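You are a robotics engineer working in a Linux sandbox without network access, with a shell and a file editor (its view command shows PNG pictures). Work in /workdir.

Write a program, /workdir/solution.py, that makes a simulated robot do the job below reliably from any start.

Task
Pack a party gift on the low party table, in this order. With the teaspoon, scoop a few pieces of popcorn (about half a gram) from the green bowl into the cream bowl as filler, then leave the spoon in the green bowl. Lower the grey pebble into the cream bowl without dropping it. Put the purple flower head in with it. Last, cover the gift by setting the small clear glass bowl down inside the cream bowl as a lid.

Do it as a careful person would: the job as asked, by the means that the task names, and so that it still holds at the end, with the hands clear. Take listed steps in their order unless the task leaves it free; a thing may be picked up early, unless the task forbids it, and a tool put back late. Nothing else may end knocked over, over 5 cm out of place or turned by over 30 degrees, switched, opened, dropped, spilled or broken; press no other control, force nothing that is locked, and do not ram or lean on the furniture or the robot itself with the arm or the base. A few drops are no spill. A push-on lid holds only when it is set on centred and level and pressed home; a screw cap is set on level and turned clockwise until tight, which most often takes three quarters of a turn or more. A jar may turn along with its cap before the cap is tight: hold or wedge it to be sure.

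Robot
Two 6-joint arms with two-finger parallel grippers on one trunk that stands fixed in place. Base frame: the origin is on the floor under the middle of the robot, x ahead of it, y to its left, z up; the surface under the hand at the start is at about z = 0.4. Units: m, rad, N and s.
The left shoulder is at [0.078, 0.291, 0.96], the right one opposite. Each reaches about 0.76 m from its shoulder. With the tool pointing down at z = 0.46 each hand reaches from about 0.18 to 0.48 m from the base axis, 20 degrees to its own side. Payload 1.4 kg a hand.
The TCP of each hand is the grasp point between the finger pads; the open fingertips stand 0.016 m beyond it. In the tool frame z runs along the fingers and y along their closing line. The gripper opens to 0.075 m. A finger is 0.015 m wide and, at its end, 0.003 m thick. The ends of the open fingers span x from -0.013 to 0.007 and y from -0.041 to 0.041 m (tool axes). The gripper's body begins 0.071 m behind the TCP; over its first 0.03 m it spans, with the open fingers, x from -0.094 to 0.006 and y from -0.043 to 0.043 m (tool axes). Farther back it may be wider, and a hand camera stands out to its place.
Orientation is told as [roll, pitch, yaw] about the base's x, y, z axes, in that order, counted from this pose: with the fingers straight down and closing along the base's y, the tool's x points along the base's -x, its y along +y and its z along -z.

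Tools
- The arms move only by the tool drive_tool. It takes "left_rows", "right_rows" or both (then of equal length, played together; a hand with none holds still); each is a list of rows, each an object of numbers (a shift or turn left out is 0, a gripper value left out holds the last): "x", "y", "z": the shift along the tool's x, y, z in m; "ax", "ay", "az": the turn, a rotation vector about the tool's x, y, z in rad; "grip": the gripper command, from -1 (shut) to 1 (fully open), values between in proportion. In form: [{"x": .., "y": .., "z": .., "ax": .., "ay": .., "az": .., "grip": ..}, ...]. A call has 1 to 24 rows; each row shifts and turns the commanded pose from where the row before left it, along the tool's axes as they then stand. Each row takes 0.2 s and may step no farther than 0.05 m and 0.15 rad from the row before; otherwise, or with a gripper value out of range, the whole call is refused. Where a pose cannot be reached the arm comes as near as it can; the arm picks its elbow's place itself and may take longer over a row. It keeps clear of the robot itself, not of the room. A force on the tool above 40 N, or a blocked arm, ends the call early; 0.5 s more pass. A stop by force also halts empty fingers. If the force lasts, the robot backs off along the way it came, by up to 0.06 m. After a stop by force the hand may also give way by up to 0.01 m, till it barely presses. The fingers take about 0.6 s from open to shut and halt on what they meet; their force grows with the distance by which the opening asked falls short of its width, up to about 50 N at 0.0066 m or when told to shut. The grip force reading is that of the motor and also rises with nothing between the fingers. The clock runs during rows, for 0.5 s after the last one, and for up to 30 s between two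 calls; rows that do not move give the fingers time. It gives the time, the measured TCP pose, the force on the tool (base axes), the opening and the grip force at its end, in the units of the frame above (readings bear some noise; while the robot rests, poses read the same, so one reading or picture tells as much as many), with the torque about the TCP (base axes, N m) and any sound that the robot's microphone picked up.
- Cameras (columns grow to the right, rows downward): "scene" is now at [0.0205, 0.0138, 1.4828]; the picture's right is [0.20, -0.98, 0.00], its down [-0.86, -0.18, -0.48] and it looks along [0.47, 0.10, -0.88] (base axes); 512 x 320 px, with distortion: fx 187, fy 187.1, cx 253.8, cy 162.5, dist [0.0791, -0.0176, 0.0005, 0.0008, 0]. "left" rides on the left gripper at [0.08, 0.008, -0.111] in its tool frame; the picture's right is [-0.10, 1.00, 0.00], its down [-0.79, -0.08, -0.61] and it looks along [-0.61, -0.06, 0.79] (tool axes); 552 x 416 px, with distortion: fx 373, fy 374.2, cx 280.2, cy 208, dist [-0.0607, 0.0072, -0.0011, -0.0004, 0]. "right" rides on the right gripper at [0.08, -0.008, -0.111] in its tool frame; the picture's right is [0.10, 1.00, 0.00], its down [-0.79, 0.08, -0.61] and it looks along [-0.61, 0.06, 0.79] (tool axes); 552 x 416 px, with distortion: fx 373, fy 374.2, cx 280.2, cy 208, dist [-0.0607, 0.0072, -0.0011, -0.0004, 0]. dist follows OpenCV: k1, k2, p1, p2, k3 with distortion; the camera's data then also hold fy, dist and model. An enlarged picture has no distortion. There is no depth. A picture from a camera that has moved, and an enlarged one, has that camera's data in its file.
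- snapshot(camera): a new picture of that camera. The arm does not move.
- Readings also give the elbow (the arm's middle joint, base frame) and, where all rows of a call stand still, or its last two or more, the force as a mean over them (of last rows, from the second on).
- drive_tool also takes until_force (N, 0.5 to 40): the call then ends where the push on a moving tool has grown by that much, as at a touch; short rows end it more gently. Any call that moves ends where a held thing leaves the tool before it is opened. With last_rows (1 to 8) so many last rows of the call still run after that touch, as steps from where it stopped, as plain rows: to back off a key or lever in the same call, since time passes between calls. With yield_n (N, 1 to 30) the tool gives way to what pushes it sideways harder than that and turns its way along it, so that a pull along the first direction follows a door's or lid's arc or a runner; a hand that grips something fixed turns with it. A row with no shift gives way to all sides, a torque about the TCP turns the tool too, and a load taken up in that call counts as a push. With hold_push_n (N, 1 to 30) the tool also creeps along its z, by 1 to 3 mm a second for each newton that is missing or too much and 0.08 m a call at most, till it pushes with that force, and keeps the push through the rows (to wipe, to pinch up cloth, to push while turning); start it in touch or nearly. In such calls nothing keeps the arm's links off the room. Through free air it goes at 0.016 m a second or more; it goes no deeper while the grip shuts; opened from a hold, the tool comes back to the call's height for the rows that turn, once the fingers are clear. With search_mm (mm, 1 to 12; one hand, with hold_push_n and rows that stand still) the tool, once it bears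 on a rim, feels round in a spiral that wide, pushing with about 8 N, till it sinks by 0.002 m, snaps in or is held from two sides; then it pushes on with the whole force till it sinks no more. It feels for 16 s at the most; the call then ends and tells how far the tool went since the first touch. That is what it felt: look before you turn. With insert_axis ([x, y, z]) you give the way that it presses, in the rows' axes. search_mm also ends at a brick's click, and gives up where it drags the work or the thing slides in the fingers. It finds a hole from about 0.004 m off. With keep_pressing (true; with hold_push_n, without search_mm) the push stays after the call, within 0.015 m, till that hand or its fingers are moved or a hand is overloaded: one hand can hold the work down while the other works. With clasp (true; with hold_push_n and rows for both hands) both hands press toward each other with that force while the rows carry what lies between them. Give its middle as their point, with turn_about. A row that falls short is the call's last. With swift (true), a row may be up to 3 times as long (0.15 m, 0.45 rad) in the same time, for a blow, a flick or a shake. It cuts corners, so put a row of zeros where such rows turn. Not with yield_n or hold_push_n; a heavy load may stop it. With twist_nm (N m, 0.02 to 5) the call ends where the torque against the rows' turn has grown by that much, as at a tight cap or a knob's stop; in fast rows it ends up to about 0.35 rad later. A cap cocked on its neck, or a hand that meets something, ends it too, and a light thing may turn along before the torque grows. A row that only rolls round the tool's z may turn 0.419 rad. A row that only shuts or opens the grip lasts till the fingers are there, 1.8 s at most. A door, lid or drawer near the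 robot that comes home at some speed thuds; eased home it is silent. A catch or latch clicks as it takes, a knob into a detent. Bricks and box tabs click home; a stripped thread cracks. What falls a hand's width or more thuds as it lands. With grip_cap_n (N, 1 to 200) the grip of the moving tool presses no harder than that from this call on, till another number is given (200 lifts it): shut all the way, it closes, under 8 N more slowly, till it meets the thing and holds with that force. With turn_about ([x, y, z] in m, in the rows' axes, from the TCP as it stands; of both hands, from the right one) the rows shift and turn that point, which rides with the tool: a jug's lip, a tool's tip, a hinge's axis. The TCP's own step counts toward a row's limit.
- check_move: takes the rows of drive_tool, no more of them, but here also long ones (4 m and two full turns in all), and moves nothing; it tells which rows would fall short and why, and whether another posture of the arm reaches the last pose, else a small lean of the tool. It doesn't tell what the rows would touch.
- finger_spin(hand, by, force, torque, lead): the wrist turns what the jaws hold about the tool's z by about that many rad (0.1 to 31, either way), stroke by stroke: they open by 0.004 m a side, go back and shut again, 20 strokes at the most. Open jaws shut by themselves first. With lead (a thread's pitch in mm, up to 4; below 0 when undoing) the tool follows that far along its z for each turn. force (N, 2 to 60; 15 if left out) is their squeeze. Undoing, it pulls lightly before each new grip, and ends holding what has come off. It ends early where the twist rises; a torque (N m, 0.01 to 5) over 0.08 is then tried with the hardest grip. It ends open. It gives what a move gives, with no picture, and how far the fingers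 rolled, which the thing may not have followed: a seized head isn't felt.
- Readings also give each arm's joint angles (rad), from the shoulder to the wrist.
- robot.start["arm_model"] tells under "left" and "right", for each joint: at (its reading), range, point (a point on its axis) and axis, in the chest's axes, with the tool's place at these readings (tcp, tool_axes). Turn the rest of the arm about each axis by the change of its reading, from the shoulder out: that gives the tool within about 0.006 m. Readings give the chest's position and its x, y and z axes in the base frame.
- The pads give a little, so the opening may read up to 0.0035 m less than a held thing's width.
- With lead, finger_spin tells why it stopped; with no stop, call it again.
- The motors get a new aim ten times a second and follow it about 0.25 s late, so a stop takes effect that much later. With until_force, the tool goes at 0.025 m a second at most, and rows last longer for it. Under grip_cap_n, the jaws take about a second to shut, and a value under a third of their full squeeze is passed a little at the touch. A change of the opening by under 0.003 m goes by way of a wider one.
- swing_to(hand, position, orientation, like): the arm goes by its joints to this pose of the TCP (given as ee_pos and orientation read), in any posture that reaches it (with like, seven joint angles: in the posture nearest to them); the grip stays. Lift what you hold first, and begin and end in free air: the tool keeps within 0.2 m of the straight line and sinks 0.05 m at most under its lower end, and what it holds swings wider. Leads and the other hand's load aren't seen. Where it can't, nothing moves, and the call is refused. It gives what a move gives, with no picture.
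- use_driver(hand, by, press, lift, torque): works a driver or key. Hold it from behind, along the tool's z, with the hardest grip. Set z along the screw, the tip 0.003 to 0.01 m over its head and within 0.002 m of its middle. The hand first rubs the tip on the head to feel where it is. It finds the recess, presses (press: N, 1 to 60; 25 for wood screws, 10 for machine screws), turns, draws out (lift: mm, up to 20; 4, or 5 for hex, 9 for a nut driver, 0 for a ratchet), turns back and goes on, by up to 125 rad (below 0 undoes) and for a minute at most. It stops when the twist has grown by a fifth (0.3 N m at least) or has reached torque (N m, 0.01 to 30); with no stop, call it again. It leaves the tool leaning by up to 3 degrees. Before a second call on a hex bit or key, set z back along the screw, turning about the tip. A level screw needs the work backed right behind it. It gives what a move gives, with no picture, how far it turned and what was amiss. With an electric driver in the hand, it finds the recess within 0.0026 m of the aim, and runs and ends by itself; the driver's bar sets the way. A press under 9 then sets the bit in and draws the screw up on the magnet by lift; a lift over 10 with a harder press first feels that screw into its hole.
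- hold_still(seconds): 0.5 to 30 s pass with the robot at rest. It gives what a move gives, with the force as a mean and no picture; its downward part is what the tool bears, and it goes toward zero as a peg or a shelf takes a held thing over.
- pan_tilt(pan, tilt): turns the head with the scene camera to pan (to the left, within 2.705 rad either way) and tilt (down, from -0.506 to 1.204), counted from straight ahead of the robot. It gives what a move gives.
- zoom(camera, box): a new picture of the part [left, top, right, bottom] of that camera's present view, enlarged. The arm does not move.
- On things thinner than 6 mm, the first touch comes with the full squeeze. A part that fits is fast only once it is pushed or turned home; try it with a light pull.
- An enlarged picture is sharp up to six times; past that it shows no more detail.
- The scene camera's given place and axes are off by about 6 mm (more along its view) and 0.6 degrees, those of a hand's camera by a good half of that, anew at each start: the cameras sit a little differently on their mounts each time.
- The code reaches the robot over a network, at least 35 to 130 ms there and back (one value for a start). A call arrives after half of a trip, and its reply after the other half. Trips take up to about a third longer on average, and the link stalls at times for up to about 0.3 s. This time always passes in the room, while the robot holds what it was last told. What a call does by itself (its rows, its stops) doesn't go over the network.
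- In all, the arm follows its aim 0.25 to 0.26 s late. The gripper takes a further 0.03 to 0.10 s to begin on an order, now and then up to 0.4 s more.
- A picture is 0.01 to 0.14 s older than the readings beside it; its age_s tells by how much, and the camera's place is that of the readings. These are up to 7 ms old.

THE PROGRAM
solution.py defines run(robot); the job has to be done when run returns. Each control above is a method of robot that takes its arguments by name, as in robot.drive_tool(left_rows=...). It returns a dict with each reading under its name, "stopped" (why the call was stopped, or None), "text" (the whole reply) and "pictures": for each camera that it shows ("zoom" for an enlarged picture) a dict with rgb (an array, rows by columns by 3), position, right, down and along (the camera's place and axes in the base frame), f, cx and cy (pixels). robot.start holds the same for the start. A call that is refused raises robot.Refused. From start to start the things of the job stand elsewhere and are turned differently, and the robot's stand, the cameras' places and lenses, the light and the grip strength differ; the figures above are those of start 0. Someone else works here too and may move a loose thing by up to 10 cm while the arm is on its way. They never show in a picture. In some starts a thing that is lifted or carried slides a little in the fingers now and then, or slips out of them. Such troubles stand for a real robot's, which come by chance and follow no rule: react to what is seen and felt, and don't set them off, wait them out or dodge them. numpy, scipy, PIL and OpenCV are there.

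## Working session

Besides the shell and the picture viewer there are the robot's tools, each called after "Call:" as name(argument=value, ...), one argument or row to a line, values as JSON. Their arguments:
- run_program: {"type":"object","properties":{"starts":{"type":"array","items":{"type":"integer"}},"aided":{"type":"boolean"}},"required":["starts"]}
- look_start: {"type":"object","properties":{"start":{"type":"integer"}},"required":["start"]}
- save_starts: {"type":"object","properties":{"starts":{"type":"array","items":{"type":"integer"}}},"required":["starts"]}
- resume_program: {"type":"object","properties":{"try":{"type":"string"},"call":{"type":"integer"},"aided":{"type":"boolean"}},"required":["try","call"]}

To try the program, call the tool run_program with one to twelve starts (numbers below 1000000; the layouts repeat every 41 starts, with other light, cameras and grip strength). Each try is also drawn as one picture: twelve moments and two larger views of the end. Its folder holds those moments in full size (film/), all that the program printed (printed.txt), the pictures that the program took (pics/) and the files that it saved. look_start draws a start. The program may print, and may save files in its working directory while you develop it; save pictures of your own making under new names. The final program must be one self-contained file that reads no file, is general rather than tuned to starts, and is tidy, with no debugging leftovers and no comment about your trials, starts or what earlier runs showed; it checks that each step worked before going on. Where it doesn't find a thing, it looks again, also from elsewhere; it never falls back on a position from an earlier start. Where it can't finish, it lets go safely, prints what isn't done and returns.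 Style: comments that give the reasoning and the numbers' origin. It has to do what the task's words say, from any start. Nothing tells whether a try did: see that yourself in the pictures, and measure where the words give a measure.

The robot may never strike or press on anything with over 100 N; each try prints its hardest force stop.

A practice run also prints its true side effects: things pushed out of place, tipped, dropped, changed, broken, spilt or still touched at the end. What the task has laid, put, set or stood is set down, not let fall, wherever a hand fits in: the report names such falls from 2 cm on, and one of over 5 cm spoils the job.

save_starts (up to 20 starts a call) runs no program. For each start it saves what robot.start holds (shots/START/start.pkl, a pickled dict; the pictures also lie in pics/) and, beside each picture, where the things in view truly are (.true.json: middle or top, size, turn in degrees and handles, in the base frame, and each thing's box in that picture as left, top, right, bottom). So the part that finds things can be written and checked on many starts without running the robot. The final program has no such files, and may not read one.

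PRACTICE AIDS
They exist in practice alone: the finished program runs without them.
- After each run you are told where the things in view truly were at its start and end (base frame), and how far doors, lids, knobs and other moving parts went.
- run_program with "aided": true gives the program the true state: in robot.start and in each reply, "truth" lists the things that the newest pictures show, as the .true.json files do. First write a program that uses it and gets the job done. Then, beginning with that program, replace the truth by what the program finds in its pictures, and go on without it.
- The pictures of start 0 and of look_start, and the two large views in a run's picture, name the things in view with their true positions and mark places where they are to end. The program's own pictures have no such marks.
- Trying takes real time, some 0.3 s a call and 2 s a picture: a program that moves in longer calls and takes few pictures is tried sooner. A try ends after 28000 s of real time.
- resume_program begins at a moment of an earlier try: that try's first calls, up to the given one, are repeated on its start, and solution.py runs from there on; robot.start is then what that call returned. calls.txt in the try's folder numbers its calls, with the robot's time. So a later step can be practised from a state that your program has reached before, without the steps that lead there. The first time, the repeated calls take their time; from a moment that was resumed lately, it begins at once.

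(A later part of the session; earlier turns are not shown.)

View /tmp/m.png

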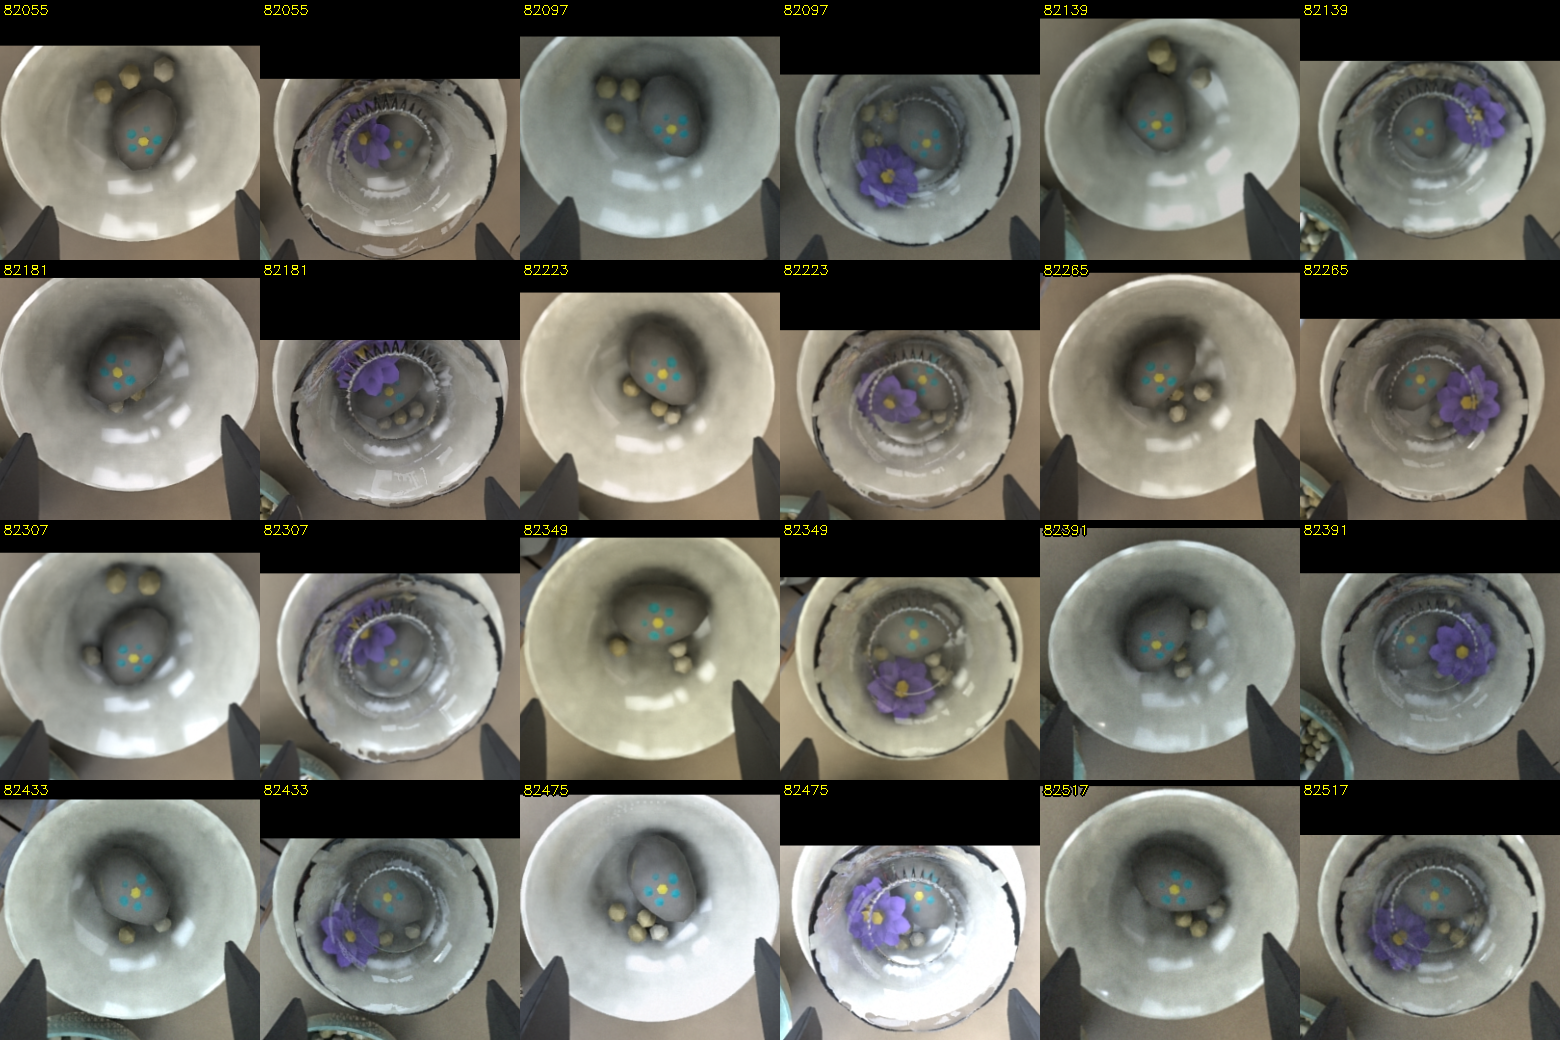

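```bash
cd /workdir && cat dev/lg.sh; cat dev/sheet.py; sed -n 1,75p runs/033_start82097/log.txt | cut -c1-200
```

```text
#!/bin/bash
# lg.sh run [from-regex] [n] : short log
f=$(ls -d /workdir/runs/*$1 | tail -1)/log.txt
sed -n "/${2:-.}/,\$p" $f | grep -v -e ' PIC ' | sed -e 's/ dq \[[^]]*\]//' -e 's/  */ /g' | grep -v -e ' [lr] T n1 ' ${4:+-e "$4"} | head -${3:-60} | cut -c1-150
# sheet.py run tagregex cols scale [cam]
exec(open('/workdir/dev/load.py').read())
import re
ims=[];lab=[]
for run in sys.argv[1].split(','):
    st,R,ch=load(run)
    for i,r in enumerate(R):
        if re.fullmatch(sys.argv[2],r['tag']) and (len(sys.argv)<6 or r['cam'] in sys.argv[5]): ims.append(r['pic']['rgb'][...,::-1].copy()); lab.append(f"{run.split('start')[1]}:{i} {r['tag']}")
mont(ims[:48],'/tmp/m.png',int(sys.argv[3]),float(sys.argv[4]),lab)
   0.0 >> find_things
   2.2 l   n8 at [329.9 461.  699.3] err [-0.1  1.  -0.7] dq [-3  3 -3  0  0  0] F [ 1.3 -0.6 -0.6] w 75.0
   4.2 r   n3 at [ 330.  -459.1  698.5] err [-0.   0.9 -1.5] dq [ 2  4  2 -5 -2  0] F [-2.8  1.7  3.9] w 75.0
   5.3 PIC 0 scene find_things
   5.3 PIC 1 scene find_things
   5.3 >> search green bowl cream bowl glass bowl pebble flower spoon
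   6.5 l   n1 at [331.1 460.  699.9] err [ 1.1 -0.  -0.1] dq [ 2  1 -3  0  0  0] F [ 1.3  1.5 -2. ] w 75.0
   7.3 r   n1 at [ 329.  -460.   700.3] err [-1.   0.   0.3] dq [-1 -1  2  2  0  0] F [ 2.3 -1.  -3.9] w 75.0
   7.3 PIC 2 scene find_things/search
   7.3 PIC 3 scene find_things/search
   7.3 PIC 4 scene find_things/search
   7.3   learn green bowl ok shown 1.00 share 1.00 d [ 0.1 -0.3 -0.5] [ 0.1 -0.  -0. ] -> [452.3 -96.9 400. ] -0
   7.3   learn cream bowl ok shown 1.00 share 1.00 d [-0.6 -0.3  1. ] [ 0.2 -0.1 -0. ] -> [498.7  79.4 400. ] -0
   7.3   learn glass bowl REJ shown 1.00 share 0.76 d [ 0. -0.  0.] [-0. -0.  0.] -> [543.1 240.1 400. ] 0
   7.3   learn pebble ok shown 1.00 share 1.00 d [0.3 0.  0.1] [ 0.  -0.3  0.2] -> [539.3 239.6 404.5] -1
   7.3   learn flower ok shown 1.00 share 1.00 d [-1.  -0.7  1.6] [ 0.2 -0.1 -0. ] -> [541.3 364.  400. ] -0
   7.3   learn spoon ok shown 1.00 share 0.80 d [-0.6  0.3 -0.4] [-0.1 -0.1  0.5] -> [ 611.6 -238.3  400. ] 174
   7.3 >> calibrate cream bowl
  12.1 l grip 75 cap 200 -> 75.0 0.0
  15.2 l   n12 at [452.7  99.6 657.7] err [-3.5 -4.6  1.9] dq [  8 -12  16  -6 -11   9] F [-8.   4.8  4.2] w 75.0
  16.3 PIC 5 left find_things/calibrate
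  16.3   learn green bowl ok shown 0.78 share 1.00 d [-5.8 -1.4  5.4] [-0.7  0.3 -0.5] -> [ 450.2 -100.8  400. ] -0
  16.3   learn cream bowl ok shown 1.00 share 1.00 d [ 0.5 -0.1  1.2] [ 0.2  0.  -0.2] -> [498.   77.1 400.1] -0
  18.4 l   n4 at [484.2 109.7 608. ] err [ 0.7  4.8 -0.2] dq [-6 -4 10 -4  9 -7] F [-10.9   6.    5.9] w 75.0
  19.5 PIC 6 left find_things/calibrate
  19.5   learn green bowl ok shown 0.52 share 0.99 d [-2.5  0.8 -1.3] [ 0.1  0.2 -0.1] -> [ 450.5 -100.9  399.9] -0
  19.5   learn cream bowl ok shown 1.00 share 1.00 d [0.9 0.5 0.2] [-0.  -0.  -0.1] -> [499.1  76.6 400.1] -0
  22.6 l   n10 at [427.6  92.4 556.2] err [-0.5  0.9 -2.7] dq [  0  10 -12  11   2   1] F [ 3.7 -1.3 -5. ] w 75.0
  23.8 PIC 7 left find_things/calibrate
  23.8   learn green bowl ok shown 0.40 share 0.98 d [ 1.8 -3.1  1.3] [-0.2 -0.1 -0.1] -> [ 452.  -102.1  399.9] 0
  23.8   learn cream bowl ok shown 0.99 share 1.00 d [-1.3  0.4 -0.4] [-0.2  0.2  0.3] -> [499.8  77.2 400. ] -0
  27.6 l   n13 at [329.9 457.7 697.9] err [-0.6 -2.  -2.3] dq [ 1  5  6 -9 -7 -4] F [-2.8 -1.3 -0.1] w 75.0
  27.6 >> calibrate green bowl
  28.4 r grip 75 cap 200 -> 75.0 0.2
  31.2 r   n11 at [ 407.2 -131.3  654.7] err [ 0.2 -1.6 -0.1] dq [-2 -1  4 -3  5  2] F [-4.8 -2.3  3.5] w 75.0
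  32.3 PIC 8 right find_things/calibrate
  32.3   learn green bowl ok shown 1.00 share 1.00 d [ 3.4 -1.7  2.5] [-0.5  0.1 -0.1] -> [452.9 -99.9 400. ] 0
  32.3   learn cream bowl ok shown 0.55 share 0.97 d [-2.8  0.6 -0.1] [-0.   0.   0.8] -> [500.   78.9 399.9] -0
  34.2 r   n4 at [ 437.9 -128.1  607.7] err [0.4 0.1 0.6] dq [-1 -1 -1  2 -2 -3] F [-7.2 -3.6  5. ] w 75.0
  35.3 PIC 9 right find_things/calibrate
  35.3   learn green bowl ok shown 1.00 share 1.00 d [ 0.8  2.3 -0.7] [0.  0.  0.1] -> [453.1 -99.6 400. ] -0
  35.3   learn cream bowl ok shown 0.67 share 1.00 d [-0.3 -0.1 -0.4] [-0.3  0.1 -0. ] -> [500.2  79.6 400. ] -0
  38.1 r   n9 at [ 380.4 -113.6  556.8] err [-1.7 -0.2 -0.7] dq [ 2  1  1  2 -1 -3] F [ 2.2  0.5 -5.2] w 75.0
  39.2 PIC 10 right find_things/calibrate
  39.2   learn green bowl ok shown 0.99 share 1.00 d [-0.4  2.2  2.6] [ 0.2 -0.1  0.2] -> [454.  -98.5 400. ] -0
  39.2   learn cream bowl ok shown 0.61 share 1.00 d [ 1.6 -0.3  0.5] [ 0.  -0.1 -0.5] -> [500.8  81.2 400.1] -0
  39.2 >> scoop_popcorn
  40.6 l   n1 at [329.8 460.1 699.5] err [-0.2  0.1 -0.5] dq [ 0  2 -1  0  0 -1] F [-2.4  0.2 -1.7] w 75.0
  40.6 >> take_spoon
  40.6 >> has_spoon green bowl
  40.6 >> has_spoon cream bowl
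  40.6 >> inspect spoon
  43.0 r   n9 at [ 552.9 -243.2  538.6] err [-0.3 -1.3  0.2] dq [ -3 -10  23 -19   0   7] F [-7.2 -0.8  4.4] w 75.0
  44.1 PIC 11 right take_spoon/inspect
  44.1   learn spoon ok shown 1.00 share 0.74 d [ 0.1  5.9 -0.6] [ 0.2 -0.  -0.4] -> [ 612.4 -233.6  399.9] 174
  44.1 >> shifting_plan
  44.1 >> draw_in spoon
  45.8 r grip 75 cap 200 -> 75.0 0.0
  48.6 r   n11 at [ 582.3 -252.2  487.8] err [2.7 1.2 1. ] dq [  2  -1 -14  19   1  -5] F [-5.4 -0.6  7. ] w 75.0
  48.6 >> has_stayed spoon
  49.7 PIC 12 right draw_in/has_stayed
  49.7   learn spoon ok shown 1.00 share 0.91 d [ 2.   1.7 -0.8] [-0.1 -0.5 -0.4] -> [ 611.8 -233.7  400. ] 174
  52.0 r   n4 at [ 563.3 -253.5  455.1] err [-1.2  0.3 -1.6] dq [ 0  2 -3  9 -3  1] F [-2.8  0.3  4.7] w 75.0
  53.0 r   n2 at [ 561.4 -253.7  455.6] err [-3.2 -0.1 -1.1] dq [  1   0  13 -11  -1  -1] F [ 2.7 -0.1 -3.8] w 75.0
  54.3 r   n3 at [ 566.6 -252.9  458.2] err [1.9 0.7 1.5] dq [ 1  0 -1 -7 -1 -1] F [-1.1 -0.1 -1.1] w 75.0
  55.3 r   n2 at [ 565.1 -253.6  457. ] err [ 0.5 -0.   0.2] dq [ 0  0 -1  1 -1  1] F [-0.1  0.8 -2.1] w 75.0
  56.9 r   n5 at [ 579.7 -250.7  443.5] err [0.7 1.2 0.6] dq [ 3  1 -2 -2  4  2] F [-4.1 -1.7  5. ] w 75.0
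  57.8 r T n1 at [ 580.6 -250.5  442.1] err [1.  0.2 0.6] dq [ 0  0 -3  1  0  0] F [-4.7 -0.9  8. ] w 75.0
  58.7 r T n1 at [ 580.  -250.6  439.9] err [0.3 0.  0.4] dq [ 0 -1  0  1  0  0] F [-6.1 -1.5  8.7] w 75.0
  59.5 r T n1 at [ 580.5 -251.7  437. ] err [ 0.8 -1.  -0.5] dq [ -2   4 -10   5   0  -2] F [-4.3 -1.5  6.6] w 75.0
  60.3 r T n1 at [ 582.5 -250.3  437.8] err [2.8 0.4 2.3] dq [ 0 -3 -3  0  0  0] F [-5.7 -1.9  8.4] w 75.0
  61.1 r T n1 at [ 584.3 -251.1  437.7] err [ 4.7 -0.4  4.2] dq [-2 -7 -1 -3  0 -2] F [-3.3 -0.5  7. ] w 75.0
  61.1 TOUCH True tip 2.6 
  64.8 r T n15 at [ 526.7 -258.7  437.7] err [6.7 0.8 4.4] dq [-1 -7 -7  1 -1  0] F [ 2.4 -0.3 -4.3] w 75.0
  66.2 r   n4 at [ 527.5 -259.1  486.3] err [ 0.9 -0.3 -1.4] dq [ -2   2 -10  16  -3   1] F [ 0.5  0.6 -4.1] w 75.0
```

```bash
cd /workdir && cat src/60_planning.py src/68_handling.py src/40_motion.py
```

```text
# --------------------------------------------------------------------------- choosing poses

CLUTTER = 12 * MM  # what the hand's body keeps above the table: brushes lie there, 6 mm high


def outward(hand, point):
    """The direction from the hand's shoulder to a point."""
    return bearing(np.asarray(point) - hand.chain.base)


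def fingertips(pose, opening):
    """The corners of both fingers' ends."""
    corners = box([-7, 6], [0, 3], [16]) + [0, opening / 2, 0]
    return apply(pose, np.r_[corners, corners * [1, -1, 1]])


def lowered(pose, opening, height):
    """The pose moved up or down until the fingers' lowest corner is at that height."""
    return shift(z=height - fingertips(pose, opening)[..., Z].min(-1)) @ pose


def choose(hand, ways, cost, opening, load=NOTHING, ignore=(), least_room=1 * MM):
    """The index of the best of these ways, each a row of poses, or None if none will do.

    A way has to be within reach, and to keep the hand and its load (points in the tool
    frame) off the bowls. Costs count like radians of unwanted turn; joints within 0.08
    rad of a limit add to them, and so does room of less than 10 mm.
    """
    reserve = hand.reserve(ways).min(-1)
    cost = np.where(reserve >= 0, cost + 5 * np.maximum(0.08 - reserve, 0), np.inf)
    points = hand_skin(hand.side, opening)
    body = points[:, Z] < -60 * MM
    order, best = np.argsort(cost), (np.inf, None)
    for first in range(0, min(len(order), 1500), 10):
        batch = order[first:first + 10]
        if cost[batch[0]] >= best[0]:
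            break
        placed = apply(ways[batch], points)
        room = np.minimum(hand.world.room(placed, ignore),
                          placed[..., body, Z].min(-1) - TABLE - CLUTTER)
        room = np.minimum(room, hand.world.room(apply(ways[batch], load), ignore)).min(-1)
        total = np.where(room > least_room, cost[batch] + 60 * np.maximum(0.01 - room, 0), np.inf)
        if total.min() < best[0]:
            best = total.min(), batch[total.argmin()]
    return best[1]


def best_way(hand, ways, *arguments, **options):
    best = choose(hand, ways, *arguments, **options)
    if best is None:
        raise Trouble(f"the {hand.side} arm has no way to get there")
    return ways[best]


def raised(poses, *heights):
    """For each of the poses, a row of it lifted by these heights."""
    return shift(z=np.array(heights)) @ poses[:, None]


def vantage(hand, point, distance, aside=0.0, least_lean=0.0):
    """A pose from which the camera looks down on point, at about that distance.

    The point is put a quarter of the way up the picture, where no finger hides it.
    """
    azimuth, lean, far = grid(np.arange(-30, 31, 10) * DEG, np.arange(least_lean, 0.9, 5 * DEG),
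                              distance * np.array([1, 1.15, 1.3, 1.5]))
    poses = aimed(outward(hand, point) + aside + azimuth, lean)
    sight = place_of(poses @ hand.world.mounts[hand.side] @ shift(0, -0.27 * far, far))
    poses = shift(*(point - sight).T) @ poses
    cost = lean + 3 * far + 0.3 * abs(azimuth) + 100 * np.maximum(CLEAR + 0.02 - poses[:, Z, 3], 0)
    return best_way(hand, poses[:, None], cost, WIDEST, hand.load())[0]


# --------------------------------------------------------------------------- taking and letting go
# A grasp is a pose of the tool in the thing's frame.

# How well a thing's pose in the fingers is known: along it, across the closing line, and upward.
IN_HAND = np.array([2 * MM, 0.5 * MM, 1.5 * MM, 4 * DEG, 2 * DEG, 1 * DEG])
HOVER = 50 * MM
SEE_THROUGH = 26 * MM  # an opening at which the camera sees the spoon's cup between the fingers


def pinch(axes, opening, point, clearance=0.0):
    """Poses with these axes that have point between the fingers, and their ends at that height."""
    pose = lowered(axes, opening, clearance)
    along = (point[..., Z] - pose[..., Z, 3]) / pose[..., Z, Z]
    offset = point - place_of(pose) - along[..., None] * pose[..., :3, Z]
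    return shift(offset[..., X], offset[..., Y]) @ pose


def best_grasp(hand, name, grasps, cost, opening, **options):
    """The best of these grasps, or None. Feeling for the table takes 5 mm of reach beyond it."""
    ways = raised(hand.world.where(name) @ grasps, -5 * MM, HOVER)
    ways[hand.reserve(ways[:, 0]) > 0, 0, Z, 3] += 5 * MM
    best = choose(hand, ways, cost, opening, **options)
    return None if best is None else grasps[best]


def come_down(hand, name, grasp, opening, above=0.0):
    """Bring the open fingers down to a grasp, or to that much above it, with a look on the way."""
    world = hand.world
    hand.grip(max(opening, SEE_THROUGH))
    hand.travel(shift(z=HOVER) @ world.where(name) @ grasp)
    if not has_stayed(hand, name):
        raise Trouble(f"the {name} is not where it was")
    if opening < SEE_THROUGH:
        hand.grip(opening)
    world.handled.add(name)
    goal = hand.within_reach(shift(z=above) @ world.where(name) @ grasp)
    near = goal @ shift(z=-20 * MM)
    hand.move(near, step=10 * MM)
    hand.settle(near)
    hand.move(goal, step=4 * MM)


def touch_down(hand, name, grasp, opening):
    """Come down to a grasp on a flat thing: the last millimetres are felt, not seen."""
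    come_down(hand, name, grasp, opening, above=6 * MM)
    if not hand.feel_down(24 * MM):
        raise Trouble("the fingers did not find the table")


def draw_in(hand, name, points):
    """Lay a fingertip on a thing that is too far to grasp, and draw it 5 cm nearer.

    points are the places for the finger, in the thing's frame; the nearest is best. The
    finger clings to the thing better than the paper does. The arm reaches farthest
    with the fingers open, leaning by 47 degrees and rolled by 45.
    """
    world, strokes, costs = hand.world, [], []
    aside, spin = grid(np.arange(-40, 41, 20) * DEG, np.array([45, -45]) * DEG)
    for point in apply(world.where(name), points):
        way = outward(hand, point)
        back = shift(-0.06 * np.cos(way), -0.06 * np.sin(way))  # the arm gives way by 1-2 cm
        for axes, turned in zip(aimed(way + aside, 47 * DEG, spin), abs(aside)):
            tips = fingertips(axes, WIDEST)
            pose = shift(*point - tips[tips[:, Z].argmin()]) @ axes
            start = hand.within_reach(pose)
            strokes.append([start, back @ start, pose])
            costs.append(turned + 20 * apart(point, hand.chain.base)
                         + 100 * apart(place_of(start), place_of(pose)))
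    strokes = np.array(strokes)
    best = choose(hand, strokes[:, :2], np.array(costs), WIDEST)
    if best is None:
        raise Trouble(f"the {name} is out of reach")
    come_down(hand, name, np.linalg.inv(world.where(name)) @ strokes[best, 2], WIDEST, above=6 * MM)
    hand.feel_down(14 * MM)
    stroke = place_of(strokes[best, 1] - strokes[best, 0])
    hand.move(shift(*stroke) @ hand.aimed_pose(), step=4 * MM, touching=True)
    hand.rise(HOVER)


def take(hand, name, grasp, force, least, most):
    """Shut the fingers, which have to stop at a width between least and most."""
    world, opening = hand.world, hand.opening
    if not least < hand.grip(0, force) < most:
        hand.grip(opening)
        raise Trouble(f"the fingers missed the {name}")
    # The fingers centre the thing; only its place across the closing line is taken from sight.
    across = np.cross(grasp[:3, Y], [0, 0, 1])
    error = place_of(np.linalg.inv(world.where(name)) @ hand.pose()) - place_of(grasp)
    grasp = shift(*across * (error @ across)) @ grasp
    hand.source = world.where(name)
    world.belief.put(name, np.linalg.inv(grasp), IN_HAND, hand.side)
    hand.rise(10 * MM, step=4 * MM)


def let_go(hand, gap):
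    """Open the fingers by gap, draw them out along their length, and rise."""
    name = hand.holds
    pose = hand.world.where(name)
    hand.grip(hand.opening + gap)
    hand.world.settle(name, pose)
    out = hand.pose() @ shift(z=-25 * MM)
    hand.follow([out, shift(z=HOVER / 2) @ out], step=6 * MM)


def sink_to(hand, pose, above):
    near = shift(z=above + 15 * MM) @ pose
    hand.follow([shift(z=hand.pose()[Z, 3] - pose[Z, 3]) @ pose, near], step=10 * MM)
    hand.settle(near)
    hand.move(shift(z=above) @ pose, step=4 * MM)


def set_down(hand, pose, gap=16 * MM):
    """Set the held thing down by feel, so that it rests at this pose."""
    tool = hand.within_reach(pose @ np.linalg.inv(hand.held()))
    if apart(place_of(tool), place_of(hand.pose())) > 20 * MM:
        hand.travel(shift(z=30 * MM) @ tool, step=20 * MM, swing=6 * DEG)
    sink_to(hand, tool, above=6 * MM)
    if not hand.feel_down(24 * MM):
        raise Trouble(f"the {hand.holds} did not come to rest")
    let_go(hand, gap)


# --------------------------------------------------------------------------- moving

# How far friction leaves each joint behind its command (rad), from the readings of slow moves.
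LAG = np.array([0.003, 0.012, 0.004, 0.004, 0.004, 0.004])
WIDEST = 75 * MM
NOTHING = np.zeros((0, 3))  # the points of an empty hand's load
CLEAR = TABLE + 0.09  # hand and load travel above this; a bowl with the spoon in it is 80 mm high


class Hand:
    """Moves one arm so that its tool truly gets to a pose.

    Two errors are made up for. The belief tells what the readings get wrong.
    Friction acts like play: a joint stops LAG short of its command, so every
    command leads by that much in the way that the joint is turning.
    """

    def __init__(self, world, side):
        self.world, self.side, self.chain = world, side, world.chains[side]
        self.aim = self.command = self.joints
        self.way = self.run = np.zeros(6)  # each joint's last direction, and how far it went so
        self.squeeze = 200  # the cap on the fingers' force
        self.source = None  # the pose from which the thing in the fingers was taken
        # Within the joints' ranges, the shoulder keeps from turning into the trunk, the
        # elbow from being straight, and the wrist from folding the camera onto the forearm.
        self.low = np.maximum(self.chain.low + LAG, [-np.inf, 0, 0.42, -1.0, -np.inf, -np.inf])
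        self.high = np.minimum(self.chain.high - LAG, [0.93] + [np.inf] * 5)

    @property
    def joints(self):
        return self.world.joints[self.side]

    @property
    def opening(self):
        return self.world.openings[self.side]

    @property
    def holds(self):
        """The name of the thing in the fingers, or None."""
        holders = self.world.belief.holder
        return next((name for name in holders if holders[name] == self.side), None)

    def pose(self):
        return self.world.belief.tool(self.side, self.world.joints)

    def held(self):
        """The pose of the thing in the fingers, in the tool's frame."""
        return np.linalg.inv(self.pose()) @ self.world.where(self.holds)

    def load(self):
        return apply(self.held(), SKINS[self.holds]) if self.holds else NOTHING

    def has_lost(self):
        """The fingers keep pressing, so they shut when a thing slips out: to 0.6 mm or less."""
        return self.holds is not None and self.opening < 1 * MM

    def posture(self, pose):
        """The readings at which the tool has this pose."""
        return self.chain.inverse(pose) - self.world.belief.joint_error(self.side)

    def reserve(self, pose):
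        """How far (rad) the posture for a pose is from the nearest limit; below 0 if beyond."""
        posture = self.posture(pose)
        return np.nan_to_num(np.minimum(posture - self.low, self.high - posture).min(-1), nan=-1)

    def within_reach(self, pose):
        """The pose, drawn toward the shoulder by as much as it takes to reach it."""
        way, back = bearing(place_of(pose) - self.chain.base), np.arange(0, 80, 0.5) * MM
        poses = shift(-back * np.cos(way), -back * np.sin(way)) @ pose
        return poses[np.argmax(self.reserve(poses) >= 0)]

    def play(self, postures, touching=False):
        """Go through postures, one each 0.2 s. In touch, the unmade part of a move is kept."""
        if not np.all(np.isfinite(postures)):
            raise Trouble("a pose is out of reach")
        rows = []
        for posture in np.clip(postures, self.chain.low + LAG, self.chain.high - LAG):
            change = posture - self.aim
            moves = abs(change) > 0.001  # the readings' last digit
            way = np.where(moves, np.sign(change), self.way)
            self.run = self.run * (way == self.way) + abs(change) * moves
            self.aim, self.way = np.where(moves, posture, self.aim), way
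            command = np.where(moves, posture + way * LAG, self.command)
            before, after = self.chain.forward(np.array([self.command, command]))
            for pose in between(before, after, 0.049, 0.148):  # the limits of a row
                step = map(float, six_of(np.linalg.inv(before) @ pose))
                rows.append(dict(zip(("x", "y", "z", "ax", "ay", "az"), step)))
                before = pose
            self.command = command
        for first in range(0, len(rows), 24):
            self.drive(rows[first:first + 24])
            if self.has_lost():
                self.halt(f"the {self.holds} has slipped out")
        if not touching:
            # A joint that followed is at the edge of its play, whatever the sums say.
            followed = self.run - (self.aim - self.joints) * self.way > 0.0015
            within_play = np.clip(self.command - self.joints, -LAG, LAG)
            lead = np.where(followed, self.way * LAG, within_play)
            short = np.linalg.norm(place_of(self.aimed_pose() - self.pose()))
            self.aim, self.command, self.run = self.joints, self.joints + lead, np.zeros(6)
            if short > 30 * MM:  # a free move ends within 12 mm
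                raise Trouble(f"the {self.side} arm fell short")

    def drive(self, rows, **options):
        stopped = self.world.call("drive_tool", **{self.side + "_rows": rows}, **options)["stopped"]
        if stopped:
            self.halt(stopped)

    def halt(self, reason):
        self.aim = self.command = self.joints
        self.run = np.zeros(6)
        raise Trouble(f"the {self.side} arm halted: {reason}")

    def follow(self, poses, step=25 * MM, swing=6 * DEG, touching=False):
        """Go along straight lines through these poses, at most step and swing in 0.2 s."""
        way = [self.aimed_pose()]
        for pose in poses:
            way.extend(between(way[-1], pose, step, swing))
        self.play(self.posture(np.array(way[1:])), touching)

    def move(self, pose, **pace):
        self.follow([pose], **pace)

    def settle(self, pose, within=1.8 * MM):
        """Take out what a move has left over, slowly; a turn counts at 10 cm from the tool."""
        for _ in range(3):
            error = six_of(np.linalg.inv(self.pose()) @ pose)
            if np.linalg.norm(error * [1, 1, 1, 0.1, 0.1, 0.1]) < within:
                return
            self.move(pose, step=1.5 * MM)

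    def travel(self, pose, step=35 * MM, swing=8 * DEG):
        """Rise until hand and load are clear, swing across by the joints, and come down to pose.

        Between two postures that the arm can take it can take all, which does not hold
        for a straight line near the edge of its reach.
        """
        points = np.concatenate([*hand_parts(self.side, self.opening), self.load()])
        error, here = self.world.belief.joint_error(self.side), self.pose()

        def lowest(poses):
            return apply(poses, points)[..., Z].min()

        for extra in np.arange(5, 100, 15) * MM:  # what hangs from the hand may dip on the way
            ends = [shift(z=max(CLEAR + extra - lowest(end), 0)) @ end for end in (here, pose)]
            corners = self.posture(np.array([here, *ends, pose]))
            if lowest(self.chain.forward(np.linspace(*corners[1:3], 20) + error)) > CLEAR:
                break
        postures = []
        for a, b in zip(corners, corners[1:]):
            if np.all(np.isfinite(b - a)) and abs(b - a).max() < 0.002:
                continue
            fine = np.linspace(a, b, 201)
            poses = self.chain.forward(fine)
            length = np.linalg.norm(np.diff(place_of(poses), axis=0), axis=1).sum()
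            count = np.nan_to_num(max(length / step, np.linalg.norm(b - a) / swing / 1.3))
            postures.extend(np.linspace(a, b, int(count) + 2)[1:])
        self.play(np.array(postures or [corners[-1]]))

    def aimed_pose(self):
        """Where the tool would be if nothing were in its way."""
        return self.chain.forward(self.aim + self.world.belief.joint_error(self.side))

    def feel_down(self, farthest, step=2 * MM):
        """Sink in small steps until something bears the hand; tells whether it did.

        Friction hides a light touch from the force reading, but it shows in how far
        the tool stays behind its aim: up to 2 mm in free air, and 3 mm at about 6 N.
        """
        start = self.pose()
        for depth in np.arange(step, farthest + step, step):
            self.move(self.within_reach(shift(z=-depth) @ start), touching=True)
            if self.pose()[Z, 3] - self.aimed_pose()[Z, 3] > 2.7 * MM:
                return True
        return False

    def rise(self, height, step=15 * MM):
        self.move(shift(z=height) @ self.pose(), step=step)

    def grip(self, opening, force=200):
        """Open or shut the fingers to this width, pressing with that force at most."""
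        grip = float(np.clip(2 * opening / WIDEST - 1, -1, 1))
        self.squeeze = force
        self.drive([{"grip": grip}], grip_cap_n=force)
        return self.opening
```

```bash
cd /workdir && grep -e 'learn spoon' -e '>> shifting' -e '>> draw' -e TROUBLE runs/033_start82097/log.txt | cut -c1-170 | awk '/shifting|draw|TROUBLE/{print prev; print} {prev=$0}' | head -50; python3 dev/sheet.py 033_start82097 'take_spoon/inspect' 6 0.47
```

```text
  44.1   learn spoon ok shown 1.00 share 0.74 d [ 0.1  5.9 -0.6] [ 0.2 -0.  -0.4] -> [ 612.4 -233.6  399.9] 174
  44.1 >> shifting_plan
  44.1 >> shifting_plan
  44.1 >> draw_in spoon
  74.5   learn spoon ok shown 0.86 share 0.63 d [-1.  -1.1 -2.7] [ 0.1 -0.3  0.5] -> [ 577.1 -234.8  399.9] -175
  74.5 >> shifting_plan
 116.3   learn spoon ok shown 1.00 share 0.84 d [-4.3 -0.7 -3.2] [-0.6 -0.1  2.1] -> [ 448.2 -290.1  399.9] -132
 116.3 >> shifting_plan
 166.6   learn spoon ok shown 1.00 share 0.90 d [-1.5  1.3  0.3] [ 0.  -0.1 -0. ] -> [ 441.4 -288.7  400. ] -132
 166.6 >> shifting_plan
 225.0   learn spoon ok shown 1.00 share 0.89 d [ 2.6 -1.8 -0.4] [-0.  -0.2 -0.2] -> [ 437.8 -289.9  400. ] -132
 225.0 >> shifting_plan
 281.1   learn spoon ok shown 1.00 share 0.88 d [-1.2 -0.9 -0.1] [ 0.  -0.  -0.2] -> [ 442.2 -289.2  400. ] -132
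 281.1 >> shifting_plan
 330.3   learn spoon ok shown 1.00 share 0.82 d [ 1.9  1.7 -1.1] [-0.2  0.2 -0.6] -> [ 440.9 -291.2  399.9] -132
 330.3 >> shifting_plan
 384.6   learn spoon ok shown 1.00 share 0.85 d [ 1.9  0.5 -1.9] [-0.4 -0.  -1.5] -> [ 439.5 -294.6  399.9] -134
 384.6 >> shifting_plan
 409.9   learn spoon ok shown 0.78 share 0.90 d [ 0.9 -0.3  0.3] [-0.1 -0.3 -1. ] -> [ 436.3 -292.6  399.8] -134
 431.3 TROUBLE take_spoon the spoon cannot be brought to lie well
 431.3 TROUBLE take_spoon the spoon cannot be brought to lie well
 431.3 TROUBLE scoop_popcorn the spoon cannot be brought to lie well
 446.4   learn spoon ok shown 1.00 share 0.89 d [-0.7 -0.1  0.3] [ 0.1 -0.   0.1] -> [ 443.6 -293.   400. ] -134
 446.4 >> shifting_plan
 494.6   learn spoon ok shown 1.00 share 0.87 d [ 2.4  0.3 -0.2] [0.  0.  0.3] -> [ 439.9 -293.4  400. ] -133
 494.6 >> shifting_plan
 539.8   learn spoon ok shown 1.00 share 0.90 d [ 2.5 -0.6  0.4] [ 0.1 -0.1  0.3] -> [ 440.4 -294.   400. ] -133
 539.8 >> shifting_plan
 593.7   learn spoon ok shown 1.00 share 0.85 d [-0.1 -0.3 -0.8] [-0.2  0.2 -0.7] -> [ 438.3 -298.1  399.9] -133
 593.7 >> shifting_plan
 646.3   learn spoon ok shown 1.00 share 0.83 d [-2.6  0.  -1.4] [-0.3  0.  -0.3] -> [ 441.5 -299.6  399.9] -134
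 646.3 >> shifting_plan
 703.3   learn spoon ok shown 1.00 share 0.83 d [-2.9  0.5 -1.8] [-0.3  0.  -0.8] -> [ 467.9 -302.3  399.9] -135
 703.3 >> shifting_plan
 755.8   learn spoon ok shown 1.00 share 0.83 d [-1.1  2.1  1. ] [-0.2  0.1 -0.9] -> [ 435.2 -265.2  400. ] 144
 755.8 >> shifting_plan
 834.0   learn spoon ok shown 0.66 share 0.91 d [-2.  -1.3  0.6] [ 0.   0.  -1.2] -> [ 514.1 -253.2  400.2] 64
 864.5 TROUBLE take_spoon the spoon cannot be brought to lie well
 864.5 TROUBLE take_spoon the spoon cannot be brought to lie well
 864.5 TROUBLE scoop_popcorn the spoon cannot be brought to lie well
```

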